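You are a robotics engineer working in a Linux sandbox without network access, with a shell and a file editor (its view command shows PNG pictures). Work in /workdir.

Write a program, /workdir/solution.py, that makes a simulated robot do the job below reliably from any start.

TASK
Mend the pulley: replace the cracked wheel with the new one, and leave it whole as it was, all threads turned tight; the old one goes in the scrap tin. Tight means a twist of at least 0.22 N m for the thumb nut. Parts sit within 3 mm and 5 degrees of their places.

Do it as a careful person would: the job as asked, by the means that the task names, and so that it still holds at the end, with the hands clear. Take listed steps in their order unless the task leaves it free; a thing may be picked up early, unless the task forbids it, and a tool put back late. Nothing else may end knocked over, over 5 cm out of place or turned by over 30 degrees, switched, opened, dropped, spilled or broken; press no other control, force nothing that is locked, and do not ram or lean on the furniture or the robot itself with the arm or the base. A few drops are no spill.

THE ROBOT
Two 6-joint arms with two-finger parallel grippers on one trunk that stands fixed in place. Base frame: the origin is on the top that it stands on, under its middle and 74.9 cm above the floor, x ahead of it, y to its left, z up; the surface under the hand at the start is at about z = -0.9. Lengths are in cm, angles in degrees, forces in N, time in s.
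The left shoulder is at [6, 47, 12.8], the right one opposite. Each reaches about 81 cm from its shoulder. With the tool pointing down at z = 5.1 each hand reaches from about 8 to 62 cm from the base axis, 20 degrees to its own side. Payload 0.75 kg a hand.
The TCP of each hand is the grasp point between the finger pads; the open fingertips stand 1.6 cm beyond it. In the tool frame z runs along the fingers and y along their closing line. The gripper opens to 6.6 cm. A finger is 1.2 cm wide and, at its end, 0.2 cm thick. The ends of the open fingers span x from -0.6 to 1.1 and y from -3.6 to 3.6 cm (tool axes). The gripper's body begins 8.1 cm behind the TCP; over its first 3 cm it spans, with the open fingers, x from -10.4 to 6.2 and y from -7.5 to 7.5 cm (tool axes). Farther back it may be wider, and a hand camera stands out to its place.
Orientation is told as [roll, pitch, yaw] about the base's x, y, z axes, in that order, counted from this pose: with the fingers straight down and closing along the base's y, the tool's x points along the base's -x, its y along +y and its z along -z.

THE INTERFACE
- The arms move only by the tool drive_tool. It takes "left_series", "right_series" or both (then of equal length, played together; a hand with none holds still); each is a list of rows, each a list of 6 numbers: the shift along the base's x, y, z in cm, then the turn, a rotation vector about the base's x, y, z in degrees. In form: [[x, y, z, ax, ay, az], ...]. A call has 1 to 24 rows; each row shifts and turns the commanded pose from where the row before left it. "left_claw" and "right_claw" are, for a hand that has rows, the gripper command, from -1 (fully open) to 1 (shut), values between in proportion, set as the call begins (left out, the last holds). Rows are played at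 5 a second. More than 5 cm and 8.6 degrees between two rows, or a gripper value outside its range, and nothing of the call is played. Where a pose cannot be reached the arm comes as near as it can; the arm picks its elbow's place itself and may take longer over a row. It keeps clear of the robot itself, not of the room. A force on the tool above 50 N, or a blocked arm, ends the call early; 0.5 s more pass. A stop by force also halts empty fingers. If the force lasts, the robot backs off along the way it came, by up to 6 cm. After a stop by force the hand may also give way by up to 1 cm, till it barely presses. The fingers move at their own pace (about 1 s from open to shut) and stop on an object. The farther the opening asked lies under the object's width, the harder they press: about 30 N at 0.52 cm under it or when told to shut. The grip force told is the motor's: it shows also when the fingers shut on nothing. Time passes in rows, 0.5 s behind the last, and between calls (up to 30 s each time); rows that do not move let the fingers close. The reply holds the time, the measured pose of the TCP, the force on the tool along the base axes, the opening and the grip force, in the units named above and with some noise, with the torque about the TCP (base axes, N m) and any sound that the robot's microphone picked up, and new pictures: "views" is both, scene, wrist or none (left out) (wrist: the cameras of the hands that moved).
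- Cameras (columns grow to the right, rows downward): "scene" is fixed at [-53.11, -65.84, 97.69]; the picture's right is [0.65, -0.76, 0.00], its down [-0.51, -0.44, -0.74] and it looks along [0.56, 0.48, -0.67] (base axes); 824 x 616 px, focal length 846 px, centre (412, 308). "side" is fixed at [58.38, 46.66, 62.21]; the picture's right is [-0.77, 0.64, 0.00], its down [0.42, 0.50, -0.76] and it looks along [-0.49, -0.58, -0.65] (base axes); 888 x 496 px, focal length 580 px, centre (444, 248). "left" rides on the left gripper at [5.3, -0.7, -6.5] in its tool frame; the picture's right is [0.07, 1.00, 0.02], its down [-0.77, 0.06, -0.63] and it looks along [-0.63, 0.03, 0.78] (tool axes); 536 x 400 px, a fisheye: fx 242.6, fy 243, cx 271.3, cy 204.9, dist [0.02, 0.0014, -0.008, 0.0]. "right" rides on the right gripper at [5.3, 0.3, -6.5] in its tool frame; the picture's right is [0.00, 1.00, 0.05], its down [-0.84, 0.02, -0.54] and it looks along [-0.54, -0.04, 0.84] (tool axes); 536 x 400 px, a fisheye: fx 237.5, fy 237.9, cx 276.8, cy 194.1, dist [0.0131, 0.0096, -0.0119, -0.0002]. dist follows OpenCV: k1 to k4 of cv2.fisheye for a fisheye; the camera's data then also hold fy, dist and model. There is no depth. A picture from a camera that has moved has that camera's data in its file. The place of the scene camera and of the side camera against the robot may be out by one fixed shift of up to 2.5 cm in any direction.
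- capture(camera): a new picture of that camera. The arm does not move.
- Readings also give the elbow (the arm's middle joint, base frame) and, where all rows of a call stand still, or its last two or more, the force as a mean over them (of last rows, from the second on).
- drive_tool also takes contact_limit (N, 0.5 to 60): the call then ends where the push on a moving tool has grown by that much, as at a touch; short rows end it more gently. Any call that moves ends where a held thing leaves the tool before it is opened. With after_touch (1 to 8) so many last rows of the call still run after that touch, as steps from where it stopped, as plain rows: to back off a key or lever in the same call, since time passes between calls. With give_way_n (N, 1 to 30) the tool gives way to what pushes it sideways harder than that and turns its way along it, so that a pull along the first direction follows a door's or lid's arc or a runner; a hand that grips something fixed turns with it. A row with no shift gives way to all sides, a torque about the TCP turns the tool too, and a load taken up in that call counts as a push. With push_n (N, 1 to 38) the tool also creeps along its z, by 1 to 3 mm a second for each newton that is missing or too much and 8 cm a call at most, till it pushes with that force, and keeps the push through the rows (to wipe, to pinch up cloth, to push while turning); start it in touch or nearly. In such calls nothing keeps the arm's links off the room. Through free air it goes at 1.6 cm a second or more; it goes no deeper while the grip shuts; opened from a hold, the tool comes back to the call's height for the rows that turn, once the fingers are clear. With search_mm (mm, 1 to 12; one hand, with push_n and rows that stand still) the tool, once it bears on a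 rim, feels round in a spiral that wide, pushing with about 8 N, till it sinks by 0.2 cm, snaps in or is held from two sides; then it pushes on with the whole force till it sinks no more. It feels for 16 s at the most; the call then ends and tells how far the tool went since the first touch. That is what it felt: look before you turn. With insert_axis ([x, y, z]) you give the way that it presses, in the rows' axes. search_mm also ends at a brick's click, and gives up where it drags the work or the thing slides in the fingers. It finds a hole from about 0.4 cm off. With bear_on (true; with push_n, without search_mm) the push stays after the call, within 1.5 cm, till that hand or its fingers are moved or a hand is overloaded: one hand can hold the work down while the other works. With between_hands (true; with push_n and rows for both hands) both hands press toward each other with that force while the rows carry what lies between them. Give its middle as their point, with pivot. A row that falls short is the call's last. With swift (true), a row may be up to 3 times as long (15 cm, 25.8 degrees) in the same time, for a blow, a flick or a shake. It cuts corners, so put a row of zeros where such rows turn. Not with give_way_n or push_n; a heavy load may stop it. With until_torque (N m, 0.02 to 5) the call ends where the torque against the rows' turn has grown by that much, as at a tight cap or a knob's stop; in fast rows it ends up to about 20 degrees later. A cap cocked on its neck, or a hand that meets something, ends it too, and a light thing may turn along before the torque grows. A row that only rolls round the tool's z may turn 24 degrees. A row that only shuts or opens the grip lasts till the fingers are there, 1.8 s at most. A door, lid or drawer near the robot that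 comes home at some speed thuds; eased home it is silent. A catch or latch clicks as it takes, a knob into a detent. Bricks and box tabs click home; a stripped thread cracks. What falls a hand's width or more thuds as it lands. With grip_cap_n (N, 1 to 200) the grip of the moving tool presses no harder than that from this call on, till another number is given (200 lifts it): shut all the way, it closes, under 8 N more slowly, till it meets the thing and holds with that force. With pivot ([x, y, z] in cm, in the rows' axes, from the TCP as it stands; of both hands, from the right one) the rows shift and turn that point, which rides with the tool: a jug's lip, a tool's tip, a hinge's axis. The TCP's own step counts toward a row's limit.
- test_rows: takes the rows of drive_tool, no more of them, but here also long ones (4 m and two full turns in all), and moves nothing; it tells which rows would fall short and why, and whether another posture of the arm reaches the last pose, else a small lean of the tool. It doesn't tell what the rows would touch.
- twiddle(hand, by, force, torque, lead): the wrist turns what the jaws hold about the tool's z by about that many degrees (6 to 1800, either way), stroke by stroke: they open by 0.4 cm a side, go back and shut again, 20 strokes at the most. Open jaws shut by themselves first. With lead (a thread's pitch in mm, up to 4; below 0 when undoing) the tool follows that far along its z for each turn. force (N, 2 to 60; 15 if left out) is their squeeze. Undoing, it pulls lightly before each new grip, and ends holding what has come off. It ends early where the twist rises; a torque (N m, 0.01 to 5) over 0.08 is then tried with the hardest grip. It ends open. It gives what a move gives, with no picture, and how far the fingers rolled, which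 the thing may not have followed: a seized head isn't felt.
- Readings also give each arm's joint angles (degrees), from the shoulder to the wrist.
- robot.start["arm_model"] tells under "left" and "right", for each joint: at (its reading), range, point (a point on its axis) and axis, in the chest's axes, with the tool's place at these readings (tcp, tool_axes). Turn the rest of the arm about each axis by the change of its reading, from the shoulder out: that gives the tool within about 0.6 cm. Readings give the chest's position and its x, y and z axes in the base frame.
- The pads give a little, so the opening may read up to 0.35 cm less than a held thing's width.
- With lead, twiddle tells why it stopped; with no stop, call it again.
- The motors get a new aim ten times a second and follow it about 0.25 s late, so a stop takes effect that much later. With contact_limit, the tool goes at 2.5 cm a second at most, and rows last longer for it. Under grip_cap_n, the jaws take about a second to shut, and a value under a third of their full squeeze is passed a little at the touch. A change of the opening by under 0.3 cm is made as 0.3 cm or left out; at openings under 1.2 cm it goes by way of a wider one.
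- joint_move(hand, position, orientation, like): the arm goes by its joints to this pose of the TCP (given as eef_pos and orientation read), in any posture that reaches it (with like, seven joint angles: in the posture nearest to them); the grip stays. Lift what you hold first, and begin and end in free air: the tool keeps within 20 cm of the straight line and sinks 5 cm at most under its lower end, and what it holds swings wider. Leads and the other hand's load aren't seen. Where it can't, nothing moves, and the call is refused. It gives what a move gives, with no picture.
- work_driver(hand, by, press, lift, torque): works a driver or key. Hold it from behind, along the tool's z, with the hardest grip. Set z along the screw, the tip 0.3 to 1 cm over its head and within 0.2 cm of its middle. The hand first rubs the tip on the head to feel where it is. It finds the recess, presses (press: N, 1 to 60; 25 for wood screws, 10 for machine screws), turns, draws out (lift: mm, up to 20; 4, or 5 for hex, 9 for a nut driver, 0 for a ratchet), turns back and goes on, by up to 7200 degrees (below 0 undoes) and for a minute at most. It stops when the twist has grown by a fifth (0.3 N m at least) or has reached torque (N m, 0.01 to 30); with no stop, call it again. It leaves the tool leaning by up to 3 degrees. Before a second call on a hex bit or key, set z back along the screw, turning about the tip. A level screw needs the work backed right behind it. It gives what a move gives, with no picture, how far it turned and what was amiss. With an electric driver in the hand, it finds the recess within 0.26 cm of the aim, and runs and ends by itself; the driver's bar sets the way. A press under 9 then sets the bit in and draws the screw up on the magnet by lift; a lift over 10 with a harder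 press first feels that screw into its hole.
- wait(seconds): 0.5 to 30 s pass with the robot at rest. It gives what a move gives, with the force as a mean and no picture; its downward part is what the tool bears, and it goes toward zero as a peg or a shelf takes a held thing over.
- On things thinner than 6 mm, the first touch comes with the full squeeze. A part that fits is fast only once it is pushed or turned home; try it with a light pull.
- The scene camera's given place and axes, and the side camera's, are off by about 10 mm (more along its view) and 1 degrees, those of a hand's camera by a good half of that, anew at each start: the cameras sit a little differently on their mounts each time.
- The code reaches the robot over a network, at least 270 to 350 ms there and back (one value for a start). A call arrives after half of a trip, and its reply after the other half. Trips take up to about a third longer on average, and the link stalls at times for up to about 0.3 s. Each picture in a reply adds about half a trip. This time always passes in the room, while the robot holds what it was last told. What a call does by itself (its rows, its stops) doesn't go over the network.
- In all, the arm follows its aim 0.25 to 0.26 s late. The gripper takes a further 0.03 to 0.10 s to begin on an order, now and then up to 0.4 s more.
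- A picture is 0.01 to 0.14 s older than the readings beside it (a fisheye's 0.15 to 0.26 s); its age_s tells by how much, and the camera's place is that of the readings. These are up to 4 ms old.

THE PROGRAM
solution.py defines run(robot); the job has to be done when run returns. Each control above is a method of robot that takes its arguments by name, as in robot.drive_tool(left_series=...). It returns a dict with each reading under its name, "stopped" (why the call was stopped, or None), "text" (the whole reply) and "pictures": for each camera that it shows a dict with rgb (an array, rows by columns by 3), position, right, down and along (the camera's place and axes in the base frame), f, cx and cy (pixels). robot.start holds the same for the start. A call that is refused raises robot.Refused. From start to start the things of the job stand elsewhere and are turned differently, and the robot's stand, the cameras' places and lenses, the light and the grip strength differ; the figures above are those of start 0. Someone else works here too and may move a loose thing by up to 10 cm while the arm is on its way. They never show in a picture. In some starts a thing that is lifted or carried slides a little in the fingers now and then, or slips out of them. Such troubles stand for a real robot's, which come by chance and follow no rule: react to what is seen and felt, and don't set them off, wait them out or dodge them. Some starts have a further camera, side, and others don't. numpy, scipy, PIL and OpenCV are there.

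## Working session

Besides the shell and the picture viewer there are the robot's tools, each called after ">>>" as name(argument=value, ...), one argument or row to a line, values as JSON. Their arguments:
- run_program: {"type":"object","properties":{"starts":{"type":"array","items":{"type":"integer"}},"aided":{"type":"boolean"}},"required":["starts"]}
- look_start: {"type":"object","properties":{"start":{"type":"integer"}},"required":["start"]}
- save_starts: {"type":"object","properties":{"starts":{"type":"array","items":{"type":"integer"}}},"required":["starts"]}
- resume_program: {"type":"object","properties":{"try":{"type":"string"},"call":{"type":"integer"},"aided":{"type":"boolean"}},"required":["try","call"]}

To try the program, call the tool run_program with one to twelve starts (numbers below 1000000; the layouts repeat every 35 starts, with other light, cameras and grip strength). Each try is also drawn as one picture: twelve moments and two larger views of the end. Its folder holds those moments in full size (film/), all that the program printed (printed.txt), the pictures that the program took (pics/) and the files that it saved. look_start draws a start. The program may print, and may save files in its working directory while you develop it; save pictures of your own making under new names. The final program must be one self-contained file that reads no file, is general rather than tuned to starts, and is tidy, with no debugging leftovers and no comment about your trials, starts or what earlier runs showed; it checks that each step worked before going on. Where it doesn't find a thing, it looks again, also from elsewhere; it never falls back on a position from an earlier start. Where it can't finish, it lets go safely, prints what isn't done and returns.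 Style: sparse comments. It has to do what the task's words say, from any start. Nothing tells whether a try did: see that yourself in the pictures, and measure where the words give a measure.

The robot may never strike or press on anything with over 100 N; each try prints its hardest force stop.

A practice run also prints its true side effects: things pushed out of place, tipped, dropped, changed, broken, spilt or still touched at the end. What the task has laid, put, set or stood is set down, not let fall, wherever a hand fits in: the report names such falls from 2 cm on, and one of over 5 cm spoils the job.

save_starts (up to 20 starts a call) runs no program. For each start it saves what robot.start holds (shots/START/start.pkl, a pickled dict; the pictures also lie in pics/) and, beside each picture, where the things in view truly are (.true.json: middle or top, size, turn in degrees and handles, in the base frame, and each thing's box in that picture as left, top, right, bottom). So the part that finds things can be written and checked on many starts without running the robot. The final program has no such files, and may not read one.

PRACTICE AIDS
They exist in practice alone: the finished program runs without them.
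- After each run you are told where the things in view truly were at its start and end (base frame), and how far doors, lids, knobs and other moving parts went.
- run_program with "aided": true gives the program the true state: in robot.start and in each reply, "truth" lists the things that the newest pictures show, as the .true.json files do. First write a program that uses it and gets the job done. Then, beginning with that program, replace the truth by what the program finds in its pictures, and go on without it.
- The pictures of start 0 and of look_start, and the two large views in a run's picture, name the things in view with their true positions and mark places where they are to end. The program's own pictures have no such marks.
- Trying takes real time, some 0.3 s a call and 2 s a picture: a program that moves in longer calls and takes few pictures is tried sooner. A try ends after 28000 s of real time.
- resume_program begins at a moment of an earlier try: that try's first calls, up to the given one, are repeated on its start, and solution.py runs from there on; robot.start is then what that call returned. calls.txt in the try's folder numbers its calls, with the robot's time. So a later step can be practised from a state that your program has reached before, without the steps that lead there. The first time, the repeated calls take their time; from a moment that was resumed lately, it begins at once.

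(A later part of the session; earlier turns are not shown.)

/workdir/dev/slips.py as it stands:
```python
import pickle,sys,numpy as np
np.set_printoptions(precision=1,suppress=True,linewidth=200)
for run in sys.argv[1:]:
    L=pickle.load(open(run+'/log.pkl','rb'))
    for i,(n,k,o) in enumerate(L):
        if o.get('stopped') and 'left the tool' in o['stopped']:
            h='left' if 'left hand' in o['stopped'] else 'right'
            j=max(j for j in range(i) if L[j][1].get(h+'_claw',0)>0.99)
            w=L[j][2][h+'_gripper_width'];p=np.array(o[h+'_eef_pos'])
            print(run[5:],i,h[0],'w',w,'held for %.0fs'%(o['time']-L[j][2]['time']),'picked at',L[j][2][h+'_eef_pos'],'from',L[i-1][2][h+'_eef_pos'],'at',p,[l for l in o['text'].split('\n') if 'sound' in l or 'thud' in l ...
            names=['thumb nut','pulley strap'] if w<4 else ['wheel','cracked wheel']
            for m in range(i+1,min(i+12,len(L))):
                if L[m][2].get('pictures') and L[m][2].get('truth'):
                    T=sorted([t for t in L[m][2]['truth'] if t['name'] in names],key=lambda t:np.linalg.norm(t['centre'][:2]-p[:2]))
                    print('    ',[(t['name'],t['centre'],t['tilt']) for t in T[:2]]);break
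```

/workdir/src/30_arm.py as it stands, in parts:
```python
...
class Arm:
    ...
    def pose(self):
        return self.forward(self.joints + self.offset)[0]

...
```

```bash
cd /workdir; cat > dev/n.sh <<'EOF'
#!/bin/bash
# n.sh RUN grep-args : compact notes
r=$1; shift
sed 's/ lag=\[[^]]*\]//; s/ p=\[[^]]*\]//; s/; the commanded pose.*//; s/ t=[0-9]*\]/]/; s/  */ /g; s/\[ /[/g; s/ \]/]/g' /workdir/runs/$r/notes.txt | grep -v "${X:-travel}" | grep "$@" | cut -c1-${W:-190}
EOF
chmod +x dev/n.sh; for s in 0 2 5 6 7 20; do echo == $s; dev/n.sh 014_start$s -E 'flip|lay_down thumb|close_on thumb|TROUBLE the fingers missed' | head -14; done
```

```text
== 0
[78] lay_down thumb nut [32.92 -29.01 0.97 -1.49] 3.56
[105] flip [0.01 -0.06 0.78] roll=-86.0 F=[-2.8, -2.8, 10.7] Tz=0.12 w=4.64 g=0.2 [([18.5, 4.8, 6.8], -97.0, 0), ([32.0, -29.0, -0.1], 42.0, 0)]
[116] flipped [0.1 0.06 1.81] roll=-85.2 F=[-1.8, -0.8, -3.7] Tz=0.0 w=4.6 g=0.0 [([18.5, 4.8, 6.8], -97.0, 0), ([32.7, -28.8, 0.6], 35.0, 90)]
[123] flip [0.15 -0.08 1.55] roll=-85.3 F=[1.0, 1.5, 3.8] Tz=0.01 w=4.6 g=0.0 [([18.5, 4.8, 6.8], -97.0, 0), ([32.7, -28.8, 0.6], 35.0, 90)]
[136] flipped [0.15 0.1 1.09] roll=-84.6 F=[0.5, 1.3, -2.5] Tz=0.03 w=4.64 g=0.0 [([18.5, 4.8, 6.8], -97.0, 0), ([32.6, -29.4, -0.1], 23.0, 180)]
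[142] close_on thumb nut [0.67 0.98] [33.36 -29.06 -1.12] [-0.05 -0.02 -0.06 -0. 0. 0.]
[156] lay_down thumb nut [32.93 -29.03 1.12 -1.48] 3.64
[184] flip [-0.04 -0.02 0.9] roll=-85.3 F=[-3.0, -2.4, 9.4] Tz=0.05 w=4.64 g=0.5 [([18.5, 4.8, 6.8], -97.0, 0), ([32.6, -29.2, -0.1], -57.0, 180)]
[196] flipped [0.09 0.04 1.54] roll=-84.5 F=[-1.1, -1.0, -1.7] Tz=-0.09 w=4.64 g=0.1 [([18.5, 4.8, 6.8], -97.0, 0), ([32.5, -29.1, 0.6], -141.0, 90)]
[203] flip [0.02 -0.05 1.5] roll=-84.6 F=[2.1, 0.7, 4.6] Tz=-0.01 w=4.64 g=0.2 [([18.5, 4.8, 6.8], -97.0, 0), ([32.5, -29.1, 0.6], -141.0, 90)]
[216] flipped [0.26 0.11 1.07] roll=-83.7 F=[-1.8, -1.4, -2.5] Tz=-0.01 w=4.64 g=0.0 [([18.5, 4.8, 6.8], -97.0, 0), ([32.8, -29.0, -0.1], 144.0, 0)]
[222] close_on thumb nut [1. 0.68] [33.65 -28.64 -1.05] [-0.11 -0.06 0.04 0. -0. 0.]
[236] lay_down thumb nut [26.67 -19.9 1.16 -1.03] 3.58
[308] lay_down thumb nut [21. 18.63 1.05 -0.6] 3.53
== 2
[66] lay_down thumb nut [30.76 31.17 1.33 1.47] 3.81
[93] flip [-0.04 0.05 0.62] roll=84.2 F=[1.6, 0.6, 2.3] Tz=0.01 w=4.69 g=0.1 [([14.6, 12.0, 7.3], -84.0, 0), ([31.8, 30.9, 0.2], 26.0, 0)]
[106] flipped [0.09 -0.06 1.14] roll=83.4 F=[0.4, -1.8, -4.7] Tz=0.01 w=4.69 g=0.1 [([14.6, 12.0, 7.3], -84.0, 0), ([31.4, 30.8, 1.0], -38.0, 90)]
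[113] flip [-0.04 0.08 1.54] roll=83.9 F=[0.2, -1.2, 2.4] Tz=-0.03 w=4.69 g=0.1 [([14.6, 12.0, 7.3], -84.0, 0), ([31.4, 30.8, 1.0], -38.0, 90)]
[126] flipped [0.1 -0.08 1.12] roll=82.9 F=[0.0, -1.3, -3.1] Tz=0.08 w=4.72 g=0.1 []
[132] close_on thumb nut [0.68 0.75] [31.55 31.47 -0.94] [-0.15 0.04 -0.19 -0. -0. -0.]
[146] lay_down thumb nut [30.87 31.3 1.27 1.47] 3.87
[174] flip [-0.01 0.09 0.79] roll=84.1 F=[-2.0, 1.7, 8.8] Tz=-0.01 w=4.72 g=1.4 [([14.6, 12.0, 7.3], -84.0, 0), ([31.6, 30.8, 0.2], -33.0, 180)]
[185] flipped [0.15 0.04 1.84] roll=83.6 F=[-0.3, -1.4, -3.7] Tz=0.07 w=4.69 g=0.0 [([14.6, 12.0, 7.3], -84.0, 0), ([29.3, 28.2, 0.2], -59.0, 0)]
[192] flip [-0.02 0.04 1.57] roll=84.0 F=[0.7, -0.5, 4.2] Tz=-0.03 w=4.69 g=0.1 [([14.6, 12.0, 7.3], -84.0, 0), ([29.3, 28.2, 0.2], -59.0, 0)]
[193] TROUBLE the fingers missed the nut
[203] close_on thumb nut [1. 0.68] [28.85 28.52 -0.73] [-0.25 0.06 -0.22 -0. -0. -0.]
[217] lay_down thumb nut [15.44 26.75 1.37 -0.32] 3.77
[276] lay_down thumb nut [24.59 23.49 1.43 1.02] 3.57
== 5
[72] lay_down thumb nut [31.45 35.34 0.75 -1.85] 1.96
[100] flip [-0.11 -0.4 0.79] roll=-107.1 F=[-4.2, 0.4, 12.3] Tz=-0.45 w=4.63 g=0.1 [([13.0, 14.8, 6.7], -85.0, 0), ([32.6, 35.5, -0.1], 171.0, 0)]
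[110] flipped [-0.03 0.04 2.09] roll=-106.5 F=[3.1, -0.1, -1.5] Tz=-0.06 w=4.61 g=0.1 [([13.0, 14.8, 6.7], -85.0, 0), ([32.8, 35.2, 0.6], 137.0, 90)]
[117] flip [-0.04 -0.17 1.56] roll=-106.6 F=[0.2, -1.6, 3.7] Tz=0.05 w=4.61 g=0.1 [([13.0, 14.8, 6.7], -85.0, 0), ([32.8, 35.2, 0.6], 137.0, 90)]
[130] flipped [0.09 0.01 1.2] roll=-106.2 F=[-6.0, 0.5, -0.2] Tz=0.0 w=4.63 g=0.1 []
[136] close_on thumb nut [0.68 0.88] [31.92 35.28 -1.3] [-0.15 -0.07 -0.25 0. -0. 0.]
[150] lay_down thumb nut [31.44 35.34 0.85 -1.85] 2.01
[177] flip [-0.02 -0.34 0.95] roll=-106.1 F=[-2.3, -2.8, 11.7] Tz=0.18 w=4.63 g=0.1 [([13.0, 14.8, 6.7], -85.0, 0), ([32.2, 35.2, -0.1], -15.0, 180)]
[188] flipped [0.07 0.03 1.86] roll=-105.4 F=[3.2, 1.0, -4.0] Tz=-0.03 w=4.61 g=0.1 [([13.0, 14.8, 6.7], -85.0, 0), ([34.0, 37.3, -0.1], -44.0, 0)]
[195] flip [-0.01 -0.22 1.61] roll=-105.6 F=[0.7, -1.2, 2.7] Tz=-0.02 w=4.61 g=0.0 [([13.0, 14.8, 6.7], -85.0, 0), ([34.0, 37.3, -0.1], -44.0, 0)]
[196] TROUBLE the fingers missed the nut
[205] close_on thumb nut [1. 0.67] [33.68 37.47 -1.21] [-0.29 -0.04 -0.25 -0. -0. 0.]
[219] lay_down thumb nut [24.95 1.08 0.76 -1.89] 3.83
[284] lay_down thumb nut [23.01 19.99 1. -2.06] 3.50
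== 6
[84] lay_down thumb nut [12.69 -21.3 2.49 -1.39] 1.91
[110] flip [0.08 -0.03 0.7] roll=-79.9 F=[1.1, -0.4, 6.7] Tz=0.0 w=4.32 g=0.1 [([18.0, 7.4, 7.1], -94.0, 0), ([11.7, -21.4, 0.8], 64.0, 0)]
[123] flipped [0.08 0.13 1.15] roll=-79.4 F=[-1.0, 1.3, -4.6] Tz=-0.04 w=4.41 g=0.0 [([18.0, 7.4, 7.1], -94.0, 0), ([11.8, -21.4, 1.4], 86.0, 90)]
[130] flip [-0.07 0.01 1.45] roll=-80.0 F=[1.4, 2.0, 3.5] Tz=0.03 w=4.41 g=0.0 [([18.0, 7.4, 7.1], -94.0, 0), ([11.8, -21.4, 1.4], 86.0, 90)]
[145] flipped [0.01 0.04 0.8] roll=-78.8 F=[-0.9, 1.9, -5.8] Tz=-0.08 w=4.38 g=0.1 []
[151] close_on thumb nut [0.65 0.98] [12.86 -20.98 -0.02] [0.02 -0.04 0.14 -0. 0. 0.]
[165] lay_down thumb nut [12.46 -21.27 2.26 -1.4] 1.90
[192] flip [0.14 0.04 0.84] roll=-80.3 F=[1.2, -0.1, 8.0] Tz=-0.02 w=4.38 g=0.0 [([18.0, 7.4, 7.1], -94.0, 0), ([12.0, -21.6, 0.8], 35.0, 180)]
[205] flipped [-0.05 0.33 1.3] roll=-80.2 F=[1.5, -4.0, -2.8] Tz=0.09 w=4.41 g=0.1 [([18.0, 7.4, 7.1], -94.0, 0), ([8.8, -21.4, 0.8], 119.0, 0)]
[212] flip [0.03 0.09 1.55] roll=-80.3 F=[1.2, 1.4, 3.5] Tz=0.0 w=4.41 g=0.1 [([18.0, 7.4, 7.1], -94.0, 0), ([8.8, -21.4, 0.8], 119.0, 0)]
[213] TROUBLE the fingers missed the nut
[222] close_on thumb nut [1. 0.67] [9.47 -20.95 0.11] [0.01 -0.04 0.1 -0. 0. -0.]
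[236] lay_down thumb nut [31.47 0.39 2.21 -0.37] 3.77
[314] lay_down thumb nut [32.23 7.4 2.31 0.13] 3.62
== 7
[72] lay_down thumb nut [28.01 31.88 2.08 2.25] 1.32
[99] flip [0.1 0.1 1.25] roll=129.8 F=[-1.0, 5.1, 11.9] Tz=-0.11 w=4.52 g=0.7 [([16.8, 17.4, 6.9], -84.0, 0), ([28.5, 31.5, 0.3], 48.0, 0)]
[107] flipped [-0.07 0.05 2.53] roll=128.9 F=[2.0, -3.1, -1.8] Tz=0.03 w=4.52 g=0.1 [([16.8, 17.4, 6.9], -84.0, 0), ([28.5, 31.5, 1.0], 6.0, 90)]
[114] flip [0.14 0.1 1.62] roll=129.4 F=[2.8, 0.1, 4.1] Tz=-0.02 w=4.52 g=0.1 [([16.8, 17.4, 6.9], -84.0, 0), ([28.5, 31.5, 1.0], 6.0, 90)]
[124] flipped [0.1 -0.18 1.96] roll=129.2 F=[1.0, -2.2, -2.7] Tz=0.05 w=4.45 g=0.1 [([16.8, 17.4, 6.9], -84.0, 0), ([28.3, 31.3, 0.3], -18.0, 180)]
[130] close_on thumb nut [0.68 1.] [27.93 31.15 -0.52] [0.01 0.09 -0.04 0. 0. -0.]
[144] lay_down thumb nut [27.99 31.94 1.74 2.25] 1.11
[171] flip [-0.01 0.07 1.01] roll=129.2 F=[-5.0, 5.4, 18.0] Tz=0.22 w=4.39 g=0.1 [([16.8, 17.4, 6.9], -84.0, 0), ([28.2, 31.9, 0.3], 121.0, 180)]
[181] flipped [0.18 -0.08 1.97] roll=128.7 F=[2.0, -4.6, -3.5] Tz=0.04 w=4.42 g=0.1 [([16.8, 17.4, 6.9], -84.0, 0), ([28.3, 28.3, 0.3], -114.0, 0)]
[188] flip [0.08 0.12 1.48] roll=129.2 F=[2.5, 1.6, 3.2] Tz=-0.01 w=4.42 g=0.1 [([16.8, 17.4, 6.9], -84.0, 0), ([28.3, 28.3, 0.3], -114.0, 0)]
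[189] TROUBLE the fingers missed the nut
[199] close_on thumb nut [1. 0.7] [28. 28.14 -0.27] [-0.07 0.09 -0.1 -0. -0. 0.]
[213] lay_down thumb nut [28.68 13. 1.94 -2.08] 3.50
[278] lay_down thumb nut [26.78 21.4 2.4 -2.17] 3.55
== 20
[71] lay_down thumb nut [20.92 -25.5 1.55 2.09] 0.93
[98] flip [-0.1 0.08 0.72] roll=120.7 F=[-4.4, -3.8, 15.3] Tz=-0.18 w=4.28 g=1.0 [([20.9, -25.7, 0.0], 120.0, 0), ([10.9, -6.2, 6.1], 84.0, 0)]
[109] flipped [-0.06 0.14 1.81] roll=119.3 F=[4.9, 2.3, -3.6] Tz=0.06 w=4.25 g=0.1 [([20.8, -26.0, 0.6], 83.0, 90), ([10.9, -6.2, 6.1], 84.0, 0)]
[116] flip [-0.08 0. 1.42] roll=119.8 F=[-0.6, 1.6, 3.8] Tz=-0.04 w=4.25 g=0.0 [([20.8, -26.0, 0.6], 83.0, 90), ([10.9, -6.2, 6.1], 84.0, 0)]
[128] flipped [-0.13 0.14 1.45] roll=118.3 F=[5.1, 3.0, -2.7] Tz=0.02 w=4.28 g=0.1 [([20.1, -25.9, 0.0], 40.0, 180), ([10.9, -6.2, 6.1], 84.0, 0)]
[134] close_on thumb nut [0.67 1.] [20.54 -25.69 -0.85] [-0.06 -0.09 0.05 -0. 0. 0.]
[148] lay_down thumb nut [21.01 -25.5 1.5 2.09] 0.89
[175] flip [-0.1 0.07 1.02] roll=120.1 F=[-9.0, -0.7, 18.5] Tz=-0.46 w=4.32 g=2.8 []
[185] flipped [-0.2 -0.07 1.91] roll=119.0 F=[3.5, 2.2, -2.8] Tz=0.06 w=4.25 g=0.1 [([23.4, -26.2, 0.0], 8.0, 0), ([10.9, -6.2, 6.1], 84.0, 0)]
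[192] flip [-0.12 -0.05 1.39] roll=119.7 F=[-1.6, -0.1, 3.9] Tz=0.02 w=4.25 g=0.0 [([23.4, -26.2, 0.0], 8.0, 0), ([10.9, -6.2, 6.1], 84.0, 0)]
[193] TROUBLE the fingers missed the nut
[203] close_on thumb nut [1. 0.72] [23.91 -26.03 -0.7] [-0.1 -0.12 0.04 -0. 0. 0.]
[217] lay_down thumb nut [23.09 -15.72 1.45 -0.38] 3.53
[282] lay_down thumb nut [22.51 -23.32 1.33 -0.27] 3.53
```

```bash
cd /workdir && python dev/slips.py runs/014_*
```

```text
014_start1 342 l w 2.66 held for 3s picked at [30.15, 3.29, 2.13] from [30.15, 3.29, 2.13] at [30.1  3.4 10.4] []
     [('thumb nut', [27.7, 3.0, 0.5], 180), ('thumb nut', [30.3, 10.3, 0.5], 0)]
014_start1 440 l w 2.59 held for 34s picked at [21.76, 27.96, 1.93] from [17.1, 0.01, 9.17] at [17.1 -0.1 13.7] []
     [('thumb nut', [17.0, 0.0, 7.2], 0), ('pulley strap', [16.9, 4.1, 5.4], 0)]
014_start4 71 l w 2.62 held for 7s picked at [16.44, -0.52, 9.48] from [16.32, -0.48, 9.82] at [16.4 -0.6 10.4] []
     [('thumb nut', [16.6, -0.1, 7.3], 0), ('pulley strap', [16.5, 4.0, 5.4], 0)]
014_start7 667 l w 2.89 held for 36s picked at [27.04, 21.86, 1.64] from [17.29, 17.97, 9.01] at [17.4 18.1 12.7] []
     [('thumb nut', [16.8, 17.4, 7.5], 0), ('pulley strap', [17.2, 13.0, 5.6], 0)]
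```

```bash
cd /workdir && wc -l src/*.py && cat src/10_geom.py src/20_vision.py
```

```text
  158 src/10_geom.py
  226 src/20_vision.py
   80 src/25_things.py
  197 src/30_arm.py
  130 src/40_bench.py
  682 src/50_job.py
 1473 total
"""Replace the cracked wheel of the airer pulley. Lengths in cm, angles in radians."""
import itertools
from functools import cached_property

import cv2
import numpy as np
from scipy.optimize import least_squares
from scipy.spatial.transform import Rotation

DEG = np.pi / 180
UP = np.array([0.0, 0.0, 1.0])
FINGERS_DOWN = np.diag([-1.0, 1.0, -1.0])


class Trouble(Exception):
    """A step did not work."""


# ---------------------------------------------------------------- geometry

def frame(position=(0, 0, 0), rotation=None):
    pose = np.eye(4)
    pose[:3, 3] = position
    if rotation is not None:
        pose[:3, :3] = rotation
    return pose


def turn(vector):
    return cv2.Rodrigues(np.array(vector, float))[0]


def turn_of(rotation):
    return Rotation.from_matrix(rotation).as_rotvec()


def level(position, yaw=0.0):
    return frame(position, turn(UP * yaw))


def hand_down(position, yaw):
    return frame(position, turn(UP * yaw) @ FINGERS_DOWN)


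def yaw_of(pose):
    return np.arctan2(-pose[0, 1], pose[1, 1])


def inverse(pose):
    return frame(-pose[:3, 3] @ pose[:3, :3], pose[:3, :3].T)


def carry(pose, points):
    return np.asarray(points, float) @ pose[:3, :3].T + pose[:3, 3]


def nudged(pose, change):
    """The pose shifted by change[:3] and turned on the spot by change[3:]."""
    rotation = turn(change[3:6]) if len(change) > 3 else np.eye(3)
    return frame(pose[:3, 3] + change[:3], rotation @ pose[:3, :3])


def spread_of(cm, degrees):
    return np.r_[np.broadcast_to(cm, 3), np.broadcast_to(degrees, 3) * DEG]


def gap(pose, origin):
    return np.r_[pose[:3, 3] - origin[:3, 3], turn_of(pose[:3, :3] @ origin[:3, :3].T)]


def wrap(angle, period=2 * np.pi):
    return (angle + period / 2) % period - period / 2


def norm(vectors):
    return np.linalg.norm(vectors, axis=-1)


def at_height(xy, z):
    xy = np.asarray(xy, float)
    return np.concatenate([xy, np.broadcast_to(z, xy.shape[:-1])[..., None]], -1)


class Prism:
    """An upright box with rounded corners; a disc is the fully rounded case."""

    def __init__(self, half, radius, low, high, centre=(0, 0)):
        self.half, self.centre = np.array(half, float), np.array(centre, float)
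        self.radius, self.low, self.high = radius, low, high

    def moved(self, xy, z):
        return Prism(self.half, self.radius, self.low + z, self.high + z, self.centre + xy)

    def distance(self, xy):
        d = np.abs(xy - self.centre) - self.half + self.radius
        return norm(np.maximum(d, 0)) + np.minimum(d.max(-1), 0) - self.radius

    def outline(self, count):
        """Evenly spread rim points and their outward normals."""
        core, arc = self.half - self.radius, self.radius * np.pi / 2
        ends = np.cumsum(np.array([0, arc, 2 * core[0], arc, 2 * core[1], arc, 2 * core[0], arc, 2 * core[1]]) + 1e-9)
        way = (np.arange(count) + 0.5) / count * ends[-1]
        angle = np.interp(way, ends, np.array([0, 1, 1, 2, 2, 3, 3, 4, 4]) * np.pi / 2)
        x = np.interp(way, ends, [1, 1, -1, -1, -1, -1, 1, 1, 1])
        y = np.interp(way, ends, [1, 1, 1, 1, -1, -1, -1, -1, 1])
        normals = np.c_[np.cos(angle), np.sin(angle)]
        return self.centre + np.c_[x, y] * core + self.radius * normals, normals

    def hides(self, points, eye, margin=0.25):
        hidden = np.zeros(len(points), bool)
        for z in np.linspace(self.low, self.high, 4):
            part = (z - points[:, 2]) / (eye[2] - points[:, 2])
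            crossing = points[:, :2] + part[:, None] * (eye[:2] - points[:, :2])
            hidden |= (part > 0) & (part < 1) & (self.distance(crossing) < margin)
        return hidden


def disc(radius, low, high, centre=(0, 0)):
    return Prism((radius, radius), radius, low, high, centre)


class Shot:
    """A picture and the pose of its camera."""

    def __init__(self, picture, pose=None):
        self.rgb = picture["rgb"].astype(np.float32)
        self.focal = np.array([picture["f"], picture.get("fy", picture["f"])])
        self.centre = np.array([picture["cx"], picture["cy"]])
        self.dist = picture["dist"] if picture.get("model") == "fisheye" else None
        axes = np.array([picture["right"], picture["down"], picture["along"]]).T
        self.pose = frame(picture["position"], Rotation.from_matrix(axes).as_matrix()) if pose is None else pose
        self.clear = np.ones(self.rgb.shape[:2], np.float32)

    @cached_property
    def layers(self):
        return colour_layers(self)

    def pixels(self, points, pose=None):
        p = carry(inverse(self.pose if pose is None else pose), points)
        if self.dist is None:
            scale = 1 / np.maximum(p[..., 2], 1e-3)
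        else:
            radius = np.hypot(p[..., 0], p[..., 1]) + 1e-9
            angle = np.arctan2(radius, p[..., 2])
            scale = angle * np.polyval([*self.dist[::-1], 1], np.minimum(angle, 1.4) ** 2) / radius
        return self.centre + self.focal * p[..., :2] * scale[..., None]

    def mask(self, polygon, margin=7):
        polygon = polygon.round().astype(np.int32)
        cv2.fillPoly(self.clear, [polygon], 0)
        cv2.polylines(self.clear, [polygon], True, 0, 2 * margin)


def sample(image, pixels):
    grid = np.clip(pixels, -9, 9999).astype(np.float32)
    if grid.ndim == 2:
        return cv2.remap(image, grid[None], None, cv2.INTER_LINEAR)[0]
    return cv2.remap(image, grid, None, cv2.INTER_LINEAR)


# ---------------------------------------------------------------- shapes
# All at scale 1. The pulley stands on the table with x along its board; a part has its foot at z = 0.

WARM = np.array([1.0, 0.0, -1.0])
BRIGHT = np.array([0.35, 0.45, 0.2])
RED = np.array([1.0, 0.0, -0.3])
COOL = np.array([0.0, 0.7, 0.3])
PALE = np.array([0.5, 0.0, 0.5])
YELLOW = np.array([0.5, 0.5, -1.0])
BLUE = np.array([0.0, 0.0, 1.0])
NOT_TABLE = np.array([1.5, -1.5, 0.0])

STUDS = np.array([[-4.4, 0.0], [4.4, 0.0]])
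STUD_TOP = 7.82
PITCH = 0.125
THREAD = 0.78
BOARD = Prism((12.96, 5.48), 0.15, 0.0, 2.9)
PLATE = Prism((9.73, 2.37), 1.3, 3.15, 3.65)
POSTS = [disc(0.5, 3.5, STUD_TOP, stud) for stud in STUDS]
BOARD_RIMS = ([(BOARD, WARM, 140), (PLATE, -RED, 110)]
              + [(disc(0.51, 2.9, 3.4, (x, y)), -WARM, 12) for x in (-11.43, 11.43) for y in (-3.83, 3.83)]
              + [(disc(0.32, 3.65, 3.9, (x, 0)), BRIGHT, 10) for x in (-8.6, 8.6)])

# One finger in tool axes, y counted outward from its pad: ridge, tip and far edge.
FINGER = np.array([[1.6, 2.1, -2.4], [0.83, 0.2, 1.6], [0.83, 0.0, 1.6], [-0.15, 0.0, 1.6], [-2.54, 0.68, -5.0]])
TIP = 1.6
FULL_OPENING = 6.6


def finger_points(points, opening, side):
    return (points + [0, opening / 2, 0]) * [1, side, 1]


def mask_fingers(shot, mount, opening):
    rows, columns = shot.clear.shape
    v, u = np.mgrid[:rows, :columns]
    shot.clear[np.hypot(u - shot.centre[0], v - shot.centre[1]) > min(1.06 * shot.focal[0], 250)] = 0
    line = np.concatenate([np.linspace(a, b, 5) for a, b in zip(FINGER[:-1], FINGER[1:])])
    line = np.r_[[[3.3, 8.0, -3.0], [3.0, 3.0, -3.0]], line, [[-1.2, 0.0, -9.0]]]
    for side in (1, -1):
        edge = shot.pixels(finger_points(line, opening, side), mount)
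        shot.mask(np.r_[edge, [[edge[-1, 0], rows + 50], [columns / 2 + side * columns, rows + 50]]])


# ---------------------------------------------------------------- edge fitting

class Edges:
    """Model points matched with the picture's edges, where a colour channel falls outward."""

    def __init__(self, shot, view, points, along, outward, channels, reach, weights=1.0):
        at = shot.pixels(points, view)
        tangents = shot.pixels(points + 0.02 * along, view) - at
        normals = tangents[:, ::-1] * [1, -1] / (norm(tangents)[:, None] + 1e-9)
        normals *= np.sign(np.sum(normals * (shot.pixels(points + 0.02 * outward, view) - at), 1))[:, None]
        steps = np.arange(-reach - 3, reach + 3.1, 0.5)
        profile = np.einsum("nsc,nc->ns", sample(shot.rgb, at[:, None] + steps[:, None] * normals[:, None]), channels)
        fall = profile[:, :-4] - profile[:, 4:]
        steps = steps[2:-2]
        peak = 4 + np.argmax((fall * (1 - 0.4 * np.abs(steps) / reach))[:, 4:-4], 1)
        window = peak[:, None] + np.arange(-4, 5)
        near = np.take_along_axis(fall, window, 1)
        strength = near[:, 4]
        mass = np.maximum(near - 0.5 * strength[:, None], 0) + 1e-6
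        found = at + normals * (np.sum(mass * steps[window], 1) / mass.sum(1))[:, None]
        inside = np.all((at > 4) & (at < np.array(shot.clear.shape[::-1]) - 5), 1)
        visible = inside & (sample(shot.clear, at) > 0.99)
        keep = visible & (strength > 5)
        self.shot, self.expected = shot, int(visible.sum())
        self.points, self.found, self.normals = points[keep], found[keep], normals[keep]
        self.weights = (weights * np.clip(strength / 25, 0.3, 1))[keep]

    def misses(self, view):
        return np.sum((self.shot.pixels(self.points, view) - self.found) * self.normals, 1)

    def residuals(self, view, scale):
        r = self.misses(view) / scale
        return self.weights * r / (1 + r * r) ** 0.4

    def agreement(self, view):
        return np.sum(np.abs(self.misses(view)) < 1.2) / max(self.expected, 15)


def rim_edges(shot, view, rims, solids, reach):
    """Edges along the silhouettes of rims, a list of (prism, channel, number of points)."""
    eye, rows = view[:3, 3], []
    for prism, channel, count in rims:
        xy, normals = prism.outline(count)
        facing = np.sum((eye[:2] - xy) * normals, 1) > 0
        points = at_height(xy, np.where(facing, prism.low, prism.high))
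        seen = np.ones(count, bool)
        for solid in solids:
            if solid.low > prism.low:
                seen &= ~solid.hides(points, eye)
        weights = np.where(facing & (prism.high - prism.low > 0.8), 0.3, 1.0)
        rows.append(np.c_[points, at_height(normals, 0), np.tile(channel, (count, 1)), weights][seen])
    rows = np.concatenate(rows)
    return Edges(shot, view, rows[:, :3], np.cross(UP, rows[:, 3:6]), rows[:, 3:6], rows[:, 6:9], reach, rows[:, 9])


def fit(edges_at, view_of, spread, reaches=(12, 8, 5, 3, 2)):
    """Find the parameters, near zero by spread, at which view_of puts the model on its edges."""
    x = np.zeros(len(spread))
    for reach in reaches:
        edges = edges_at(view_of(x * spread), reach)
        x = least_squares(lambda y: np.r_[edges.residuals(view_of(y * spread), reach / 4), y], x,
                          method="lm", xtol=1e-3, ftol=1e-3).x
    return x * spread, edges.agreement(view_of(x * spread))


def view_from(camera, pose, scale):
    """The camera's pose in the frame and the units of a model."""
    view = inverse(pose) @ camera
    view[:3, 3] /= scale
    return view


def fit_pose(shot, guesses, scale, rims, spread, solids=()):
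    """The pose, near one of the guesses, that best puts the rims on the picture, and how well they agree."""
    results = []
    for guess in guesses:
        change, agreement = fit(lambda view, reach: rim_edges(shot, view, rims, solids, reach),
                                lambda x: view_from(shot.pose, nudged(guess, x), scale), spread)
        results.append((nudged(guess, change), agreement))
        if agreement > 0.8:
            break
    return max(results, key=lambda result: result[1])


def fit_mount(shot, mount):
    """Where a hand's camera sits, by the outline of the open fingers in its picture."""
    rows = []
    for side in (1, -1):
        finger = finger_points(FINGER, FULL_OPENING, side)
        for corner, parts, outward in ((0, (0.45, 0.95, 10), (1, 0, 0)), (2, (0.2, 0.8, 6), (0, 0, 1)),
                                       (3, (0.04, 0.6, 14), (-1, 0, 0))):
            along = finger[corner + 1] - finger[corner]
            rows += [(finger[corner] + part * along, along, outward, -BRIGHT) for part in np.linspace(*parts)]
    outline = np.moveaxis(np.array(rows), 1, 0)
    results = []
    for x, y in itertools.product(np.linspace(-1.4, 1.4, 5), repeat=2):
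        guess = nudged(mount, [x, y, 0])
        change, agreement = fit(lambda view, reach: Edges(shot, view, *outline, reach),
                                lambda step: nudged(guess, step), spread_of(0.6, 0.5), (16, 9, 5, 3, 2))
        results.append((nudged(guess, change), agreement))
    return max(results, key=lambda result: result[1])


# ---------------------------------------------------------------- search on the table

class Grid:
    """A level map of the table."""

    def __init__(self, x_range, y_range, cell):
        self.cell = cell
        self.xy = np.stack(np.meshgrid(np.arange(*x_range, cell), np.arange(*y_range, cell)), -1)

    def view(self, shot, layer, z):
        pixels = shot.pixels(at_height(self.xy, z))
        return sample(layer * shot.clear, pixels)

    def mean_over(self, image, offsets, yaw):
        cells = np.round(offsets @ turn(UP * yaw)[:2, :2].T / self.cell).astype(int)
        size = np.abs(cells).max()
        kernel = np.zeros((2 * size + 1, 2 * size + 1), np.float32)
        np.add.at(kernel, (cells[:, 1] + size, cells[:, 0] + size), 1 / len(cells))
        return cv2.filter2D(image, -1, kernel, borderType=cv2.BORDER_CONSTANT)

    def lookup(self, image, xy):
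        return sample(image, (np.asarray(xy) - self.xy[0, 0]) / self.cell)


def ramp(value, no, yes):
    return np.clip((value - no) / (yes - no), 0, 1)


def colour_layers(shot):
    """How much each pixel looks like each material, from -1 to 1, judged against the table's colour."""
    log = np.log(cv2.GaussianBlur(shot.rgb, (0, 0), 0.8) + 8)
    tones = np.dstack([log[..., 1], log[..., 0] - log[..., 1], log[..., 1] - log[..., 2]])
    pixels = shot.pixels(at_height(Grid((0, 34), (-34, 34), 0.7).xy, -0.5))
    seen = sample(tones, pixels)[sample(shot.clear, pixels) > 0.99]
    if len(seen) < 50:
        seen = tones[shot.clear > 0]
    table = np.median(seen[seen[:, 1] < np.percentile(seen[:, 1], 12) + 0.05], 0)
    light, red, yellow = np.moveaxis(tones - table, -1, 0)
    foreign = ramp(red, 0.05, 0.11)
    ridges = cv2.dilate(cv2.morphologyEx(log[..., 0], cv2.MORPH_TOPHAT, np.ones((9, 9))), np.ones((5, 5)))
    grey = foreign * ramp(yellow, 0.38, 0.24) * ramp(red, 0.44, 0.36)
    layers = {
        "table": (1 - foreign) * ramp(yellow, 0.35, 0.2),
        "wood": ramp(red, 0.22, 0.34) * ramp(yellow, 0.05, 0.18),
        "brass": foreign * ramp(yellow, 0.3, 0.9),
        "dark": grey * ramp(light, 0.0, -0.25),
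        "white": grey * ramp(light, 0.05, 0.3),
        "steel": grey * ramp(light, -0.55, -0.25),
        "glint": ramp(ridges, 0.08, 0.25),
    }
    return {name: (2 * layer - 1).astype(np.float32) for name, layer in layers.items()}


def ring(half, radius, count):
    return Prism(np.broadcast_to(half, 2), radius, 0, 0).outline(count)[0]


def match(shot, grid, pattern, table_z, scale, yaws):
    """Score a pattern, a list of (layer, heights, offsets, weight), over the grid: best score and its yaw."""
    maps = [np.max([grid.view(shot, shot.layers[name], table_z + z * scale) for z in heights], 0)
            for name, heights, _, _ in pattern]
    scores = np.array([sum(weight * grid.mean_over(image, offsets * scale, yaw)
                           for image, (_, _, offsets, weight) in zip(maps, pattern)) for yaw in yaws])
    return scores.max(0) / sum(abs(row[3]) for row in pattern), np.asarray(yaws)[scores.argmax(0)]


def best(grid, scores, yaws):
    cell = np.unravel_index(np.argmax(cv2.GaussianBlur(scores, (0, 0), 0.7)), scores.shape)
    return scores[cell], grid.xy[cell], yaws[cell]


PULLEY_PATTERN = [
    ("wood", [2.9], np.r_[ring((12.0, 4.6), 0.3, 40), ring((10.6, 3.4), 1.0, 30)], 1.0),
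    ("table", [0.0, 2.9], ring((13.4, 5.9), 0.5, 50), 1.0),
    ("dark", [6.6], ring((2.2, 1.0), 0.5, 14), 0.5),
    ("brass", [8.2], np.concatenate([ring(1.0, 1.0, 8) + stud for stud in STUDS]), 0.8),
]
```

```bash
cd /workdir && cat src/25_things.py
```

```text
# ---------------------------------------------------------------- the loose things

class Thing:
    """A loose thing. Its kind gives its shape and looks, and where the fingers take it."""

    oblong = False
    sure = 0.7  # a match of its pattern that needs no further proof
    tips = 0.2  # the fingertips' height over its foot
    grip_x = 0.3  # where its middle lies in the hand

    def __init__(self, scale, seat=None):
        self.scale, self.seat = scale, seat
        self.pose = None
        self.seated = self.threaded = self.tight = self.upside_down = False

    @property
    def position(self):
        return self.pose[:3, 3]

    @property
    def width(self):
        return 2 * self.body.half[1] * self.scale

    def corners(self, count=16):
        rim = self.body.outline(count)[0]
        return np.r_[at_height(rim, 0), at_height(rim, self.body.high)] * self.scale


class Nut(Thing):
    name, seat_height, tips, grip_x = "thumb nut", 6.6, 0.55, 0.08
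    body = disc(1.5, 0, 1.6)
    pattern = [("brass", [1.6], ring(1.0, 1.0, 12), 1.0), ("table", [0, 1.6], ring(2.2, 2.2, 16), 0.5),
               ("brass", [1.6], ring(2.2, 2.2, 16), -0.5)]

    @property
    def rims(self):
        """Its knurl lies over a collar. Between the fingers its sides look dark, and so narrower."""
        half, knurl = (1.51, 1.45) if self.pose is None else (1.49, 1.49), 1.05 if self.upside_down else 1.47
        return [(Prism(half, half[1], knurl, knurl), WARM, 36), (disc(0.42, 1.6, 1.6), -WARM, 24)]


class Strap(Thing):
    name, seat_height, oblong = "strap", 5.6, True
    body = Prism((6.6, 1.58), 0.1, 0, 1.0)
    pattern = [("dark", [1.0], ring((5.9, 1.0), 0.3, 30), 1.0), ("table", [0, 1.0], ring((7.3, 2.3), 0.3, 40), 1.0)]

    @property
    def rims(self):
        """Its holes look dark, but in the hand the camera sees through the nearer one."""
        holes = [(disc(0.47, 1.0, 1.0, stud), -BRIGHT, 16) for stud in STUDS]
        if self.pose is None:
            return [(self.body, -COOL, 90), (disc(0.47, 1.0, 0.0, STUDS[0]), COOL, 24), holes[1]]
        return [(self.body, -RED, 90)] if self.seated else [(self.body, NOT_TABLE, 90), *holes]


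class Wheel(Thing):
    name, seat_height = "new wheel", 3.9
    body = disc(2.8, 0, 1.5)
    rims = [(body, PALE, 48), (disc(0.95, 1.5, 1.5), -BLUE, 24)]
    face = np.r_[ring(1.6, 1.6, 10), ring(2.3, 2.3, 16)]
    pattern = [("white", [1.5], face, 1.0), ("white", [1.5], ring(0.5, 0.5, 6), -0.4),
               ("table", [0, 1.5], ring(3.5, 3.5, 24), 1.0), ("white", [1.5], ring(3.8, 3.8, 24), -0.3)]


class CrackedWheel(Wheel):
    name = "cracked wheel"
    rims = [(Wheel.body, WARM, 48), (disc(0.95, 1.5, 1.5), YELLOW, 24)]
    pattern = [("wood", [1.5], Wheel.face, 1.0), ("table", [0, 1.5], ring(3.5, 3.5, 24), 0.5),
               ("wood", [1.5], ring(3.8, 3.8, 24), -0.5)]


class Tin(Thing):
    name, oblong, sure, floor = "scrap tin", True, 0.5, 0.3
    body = Prism((6.25, 4.8), 1.2, 0, 2.7)
    rims = [(Prism((6.25, 4.8), 1.2, 2.7, 2.7), RED, 80)]
    pattern = [("steel", [2.7], ring((5.3, 3.9), 1.0, 36), 1.0), ("table", [2.7], ring((5.7, 4.2), 1.0, 36), -0.5),
               ("glint", [2.7], ring((6.1, 4.65), 1.2, 60), 1.0),
               ("table", [0, 2.7], ring((7.1, 5.6), 1.2, 44), 1.0), ("steel", [2.7], ring((7.3, 5.8), 1.2, 44), -0.5)]
```

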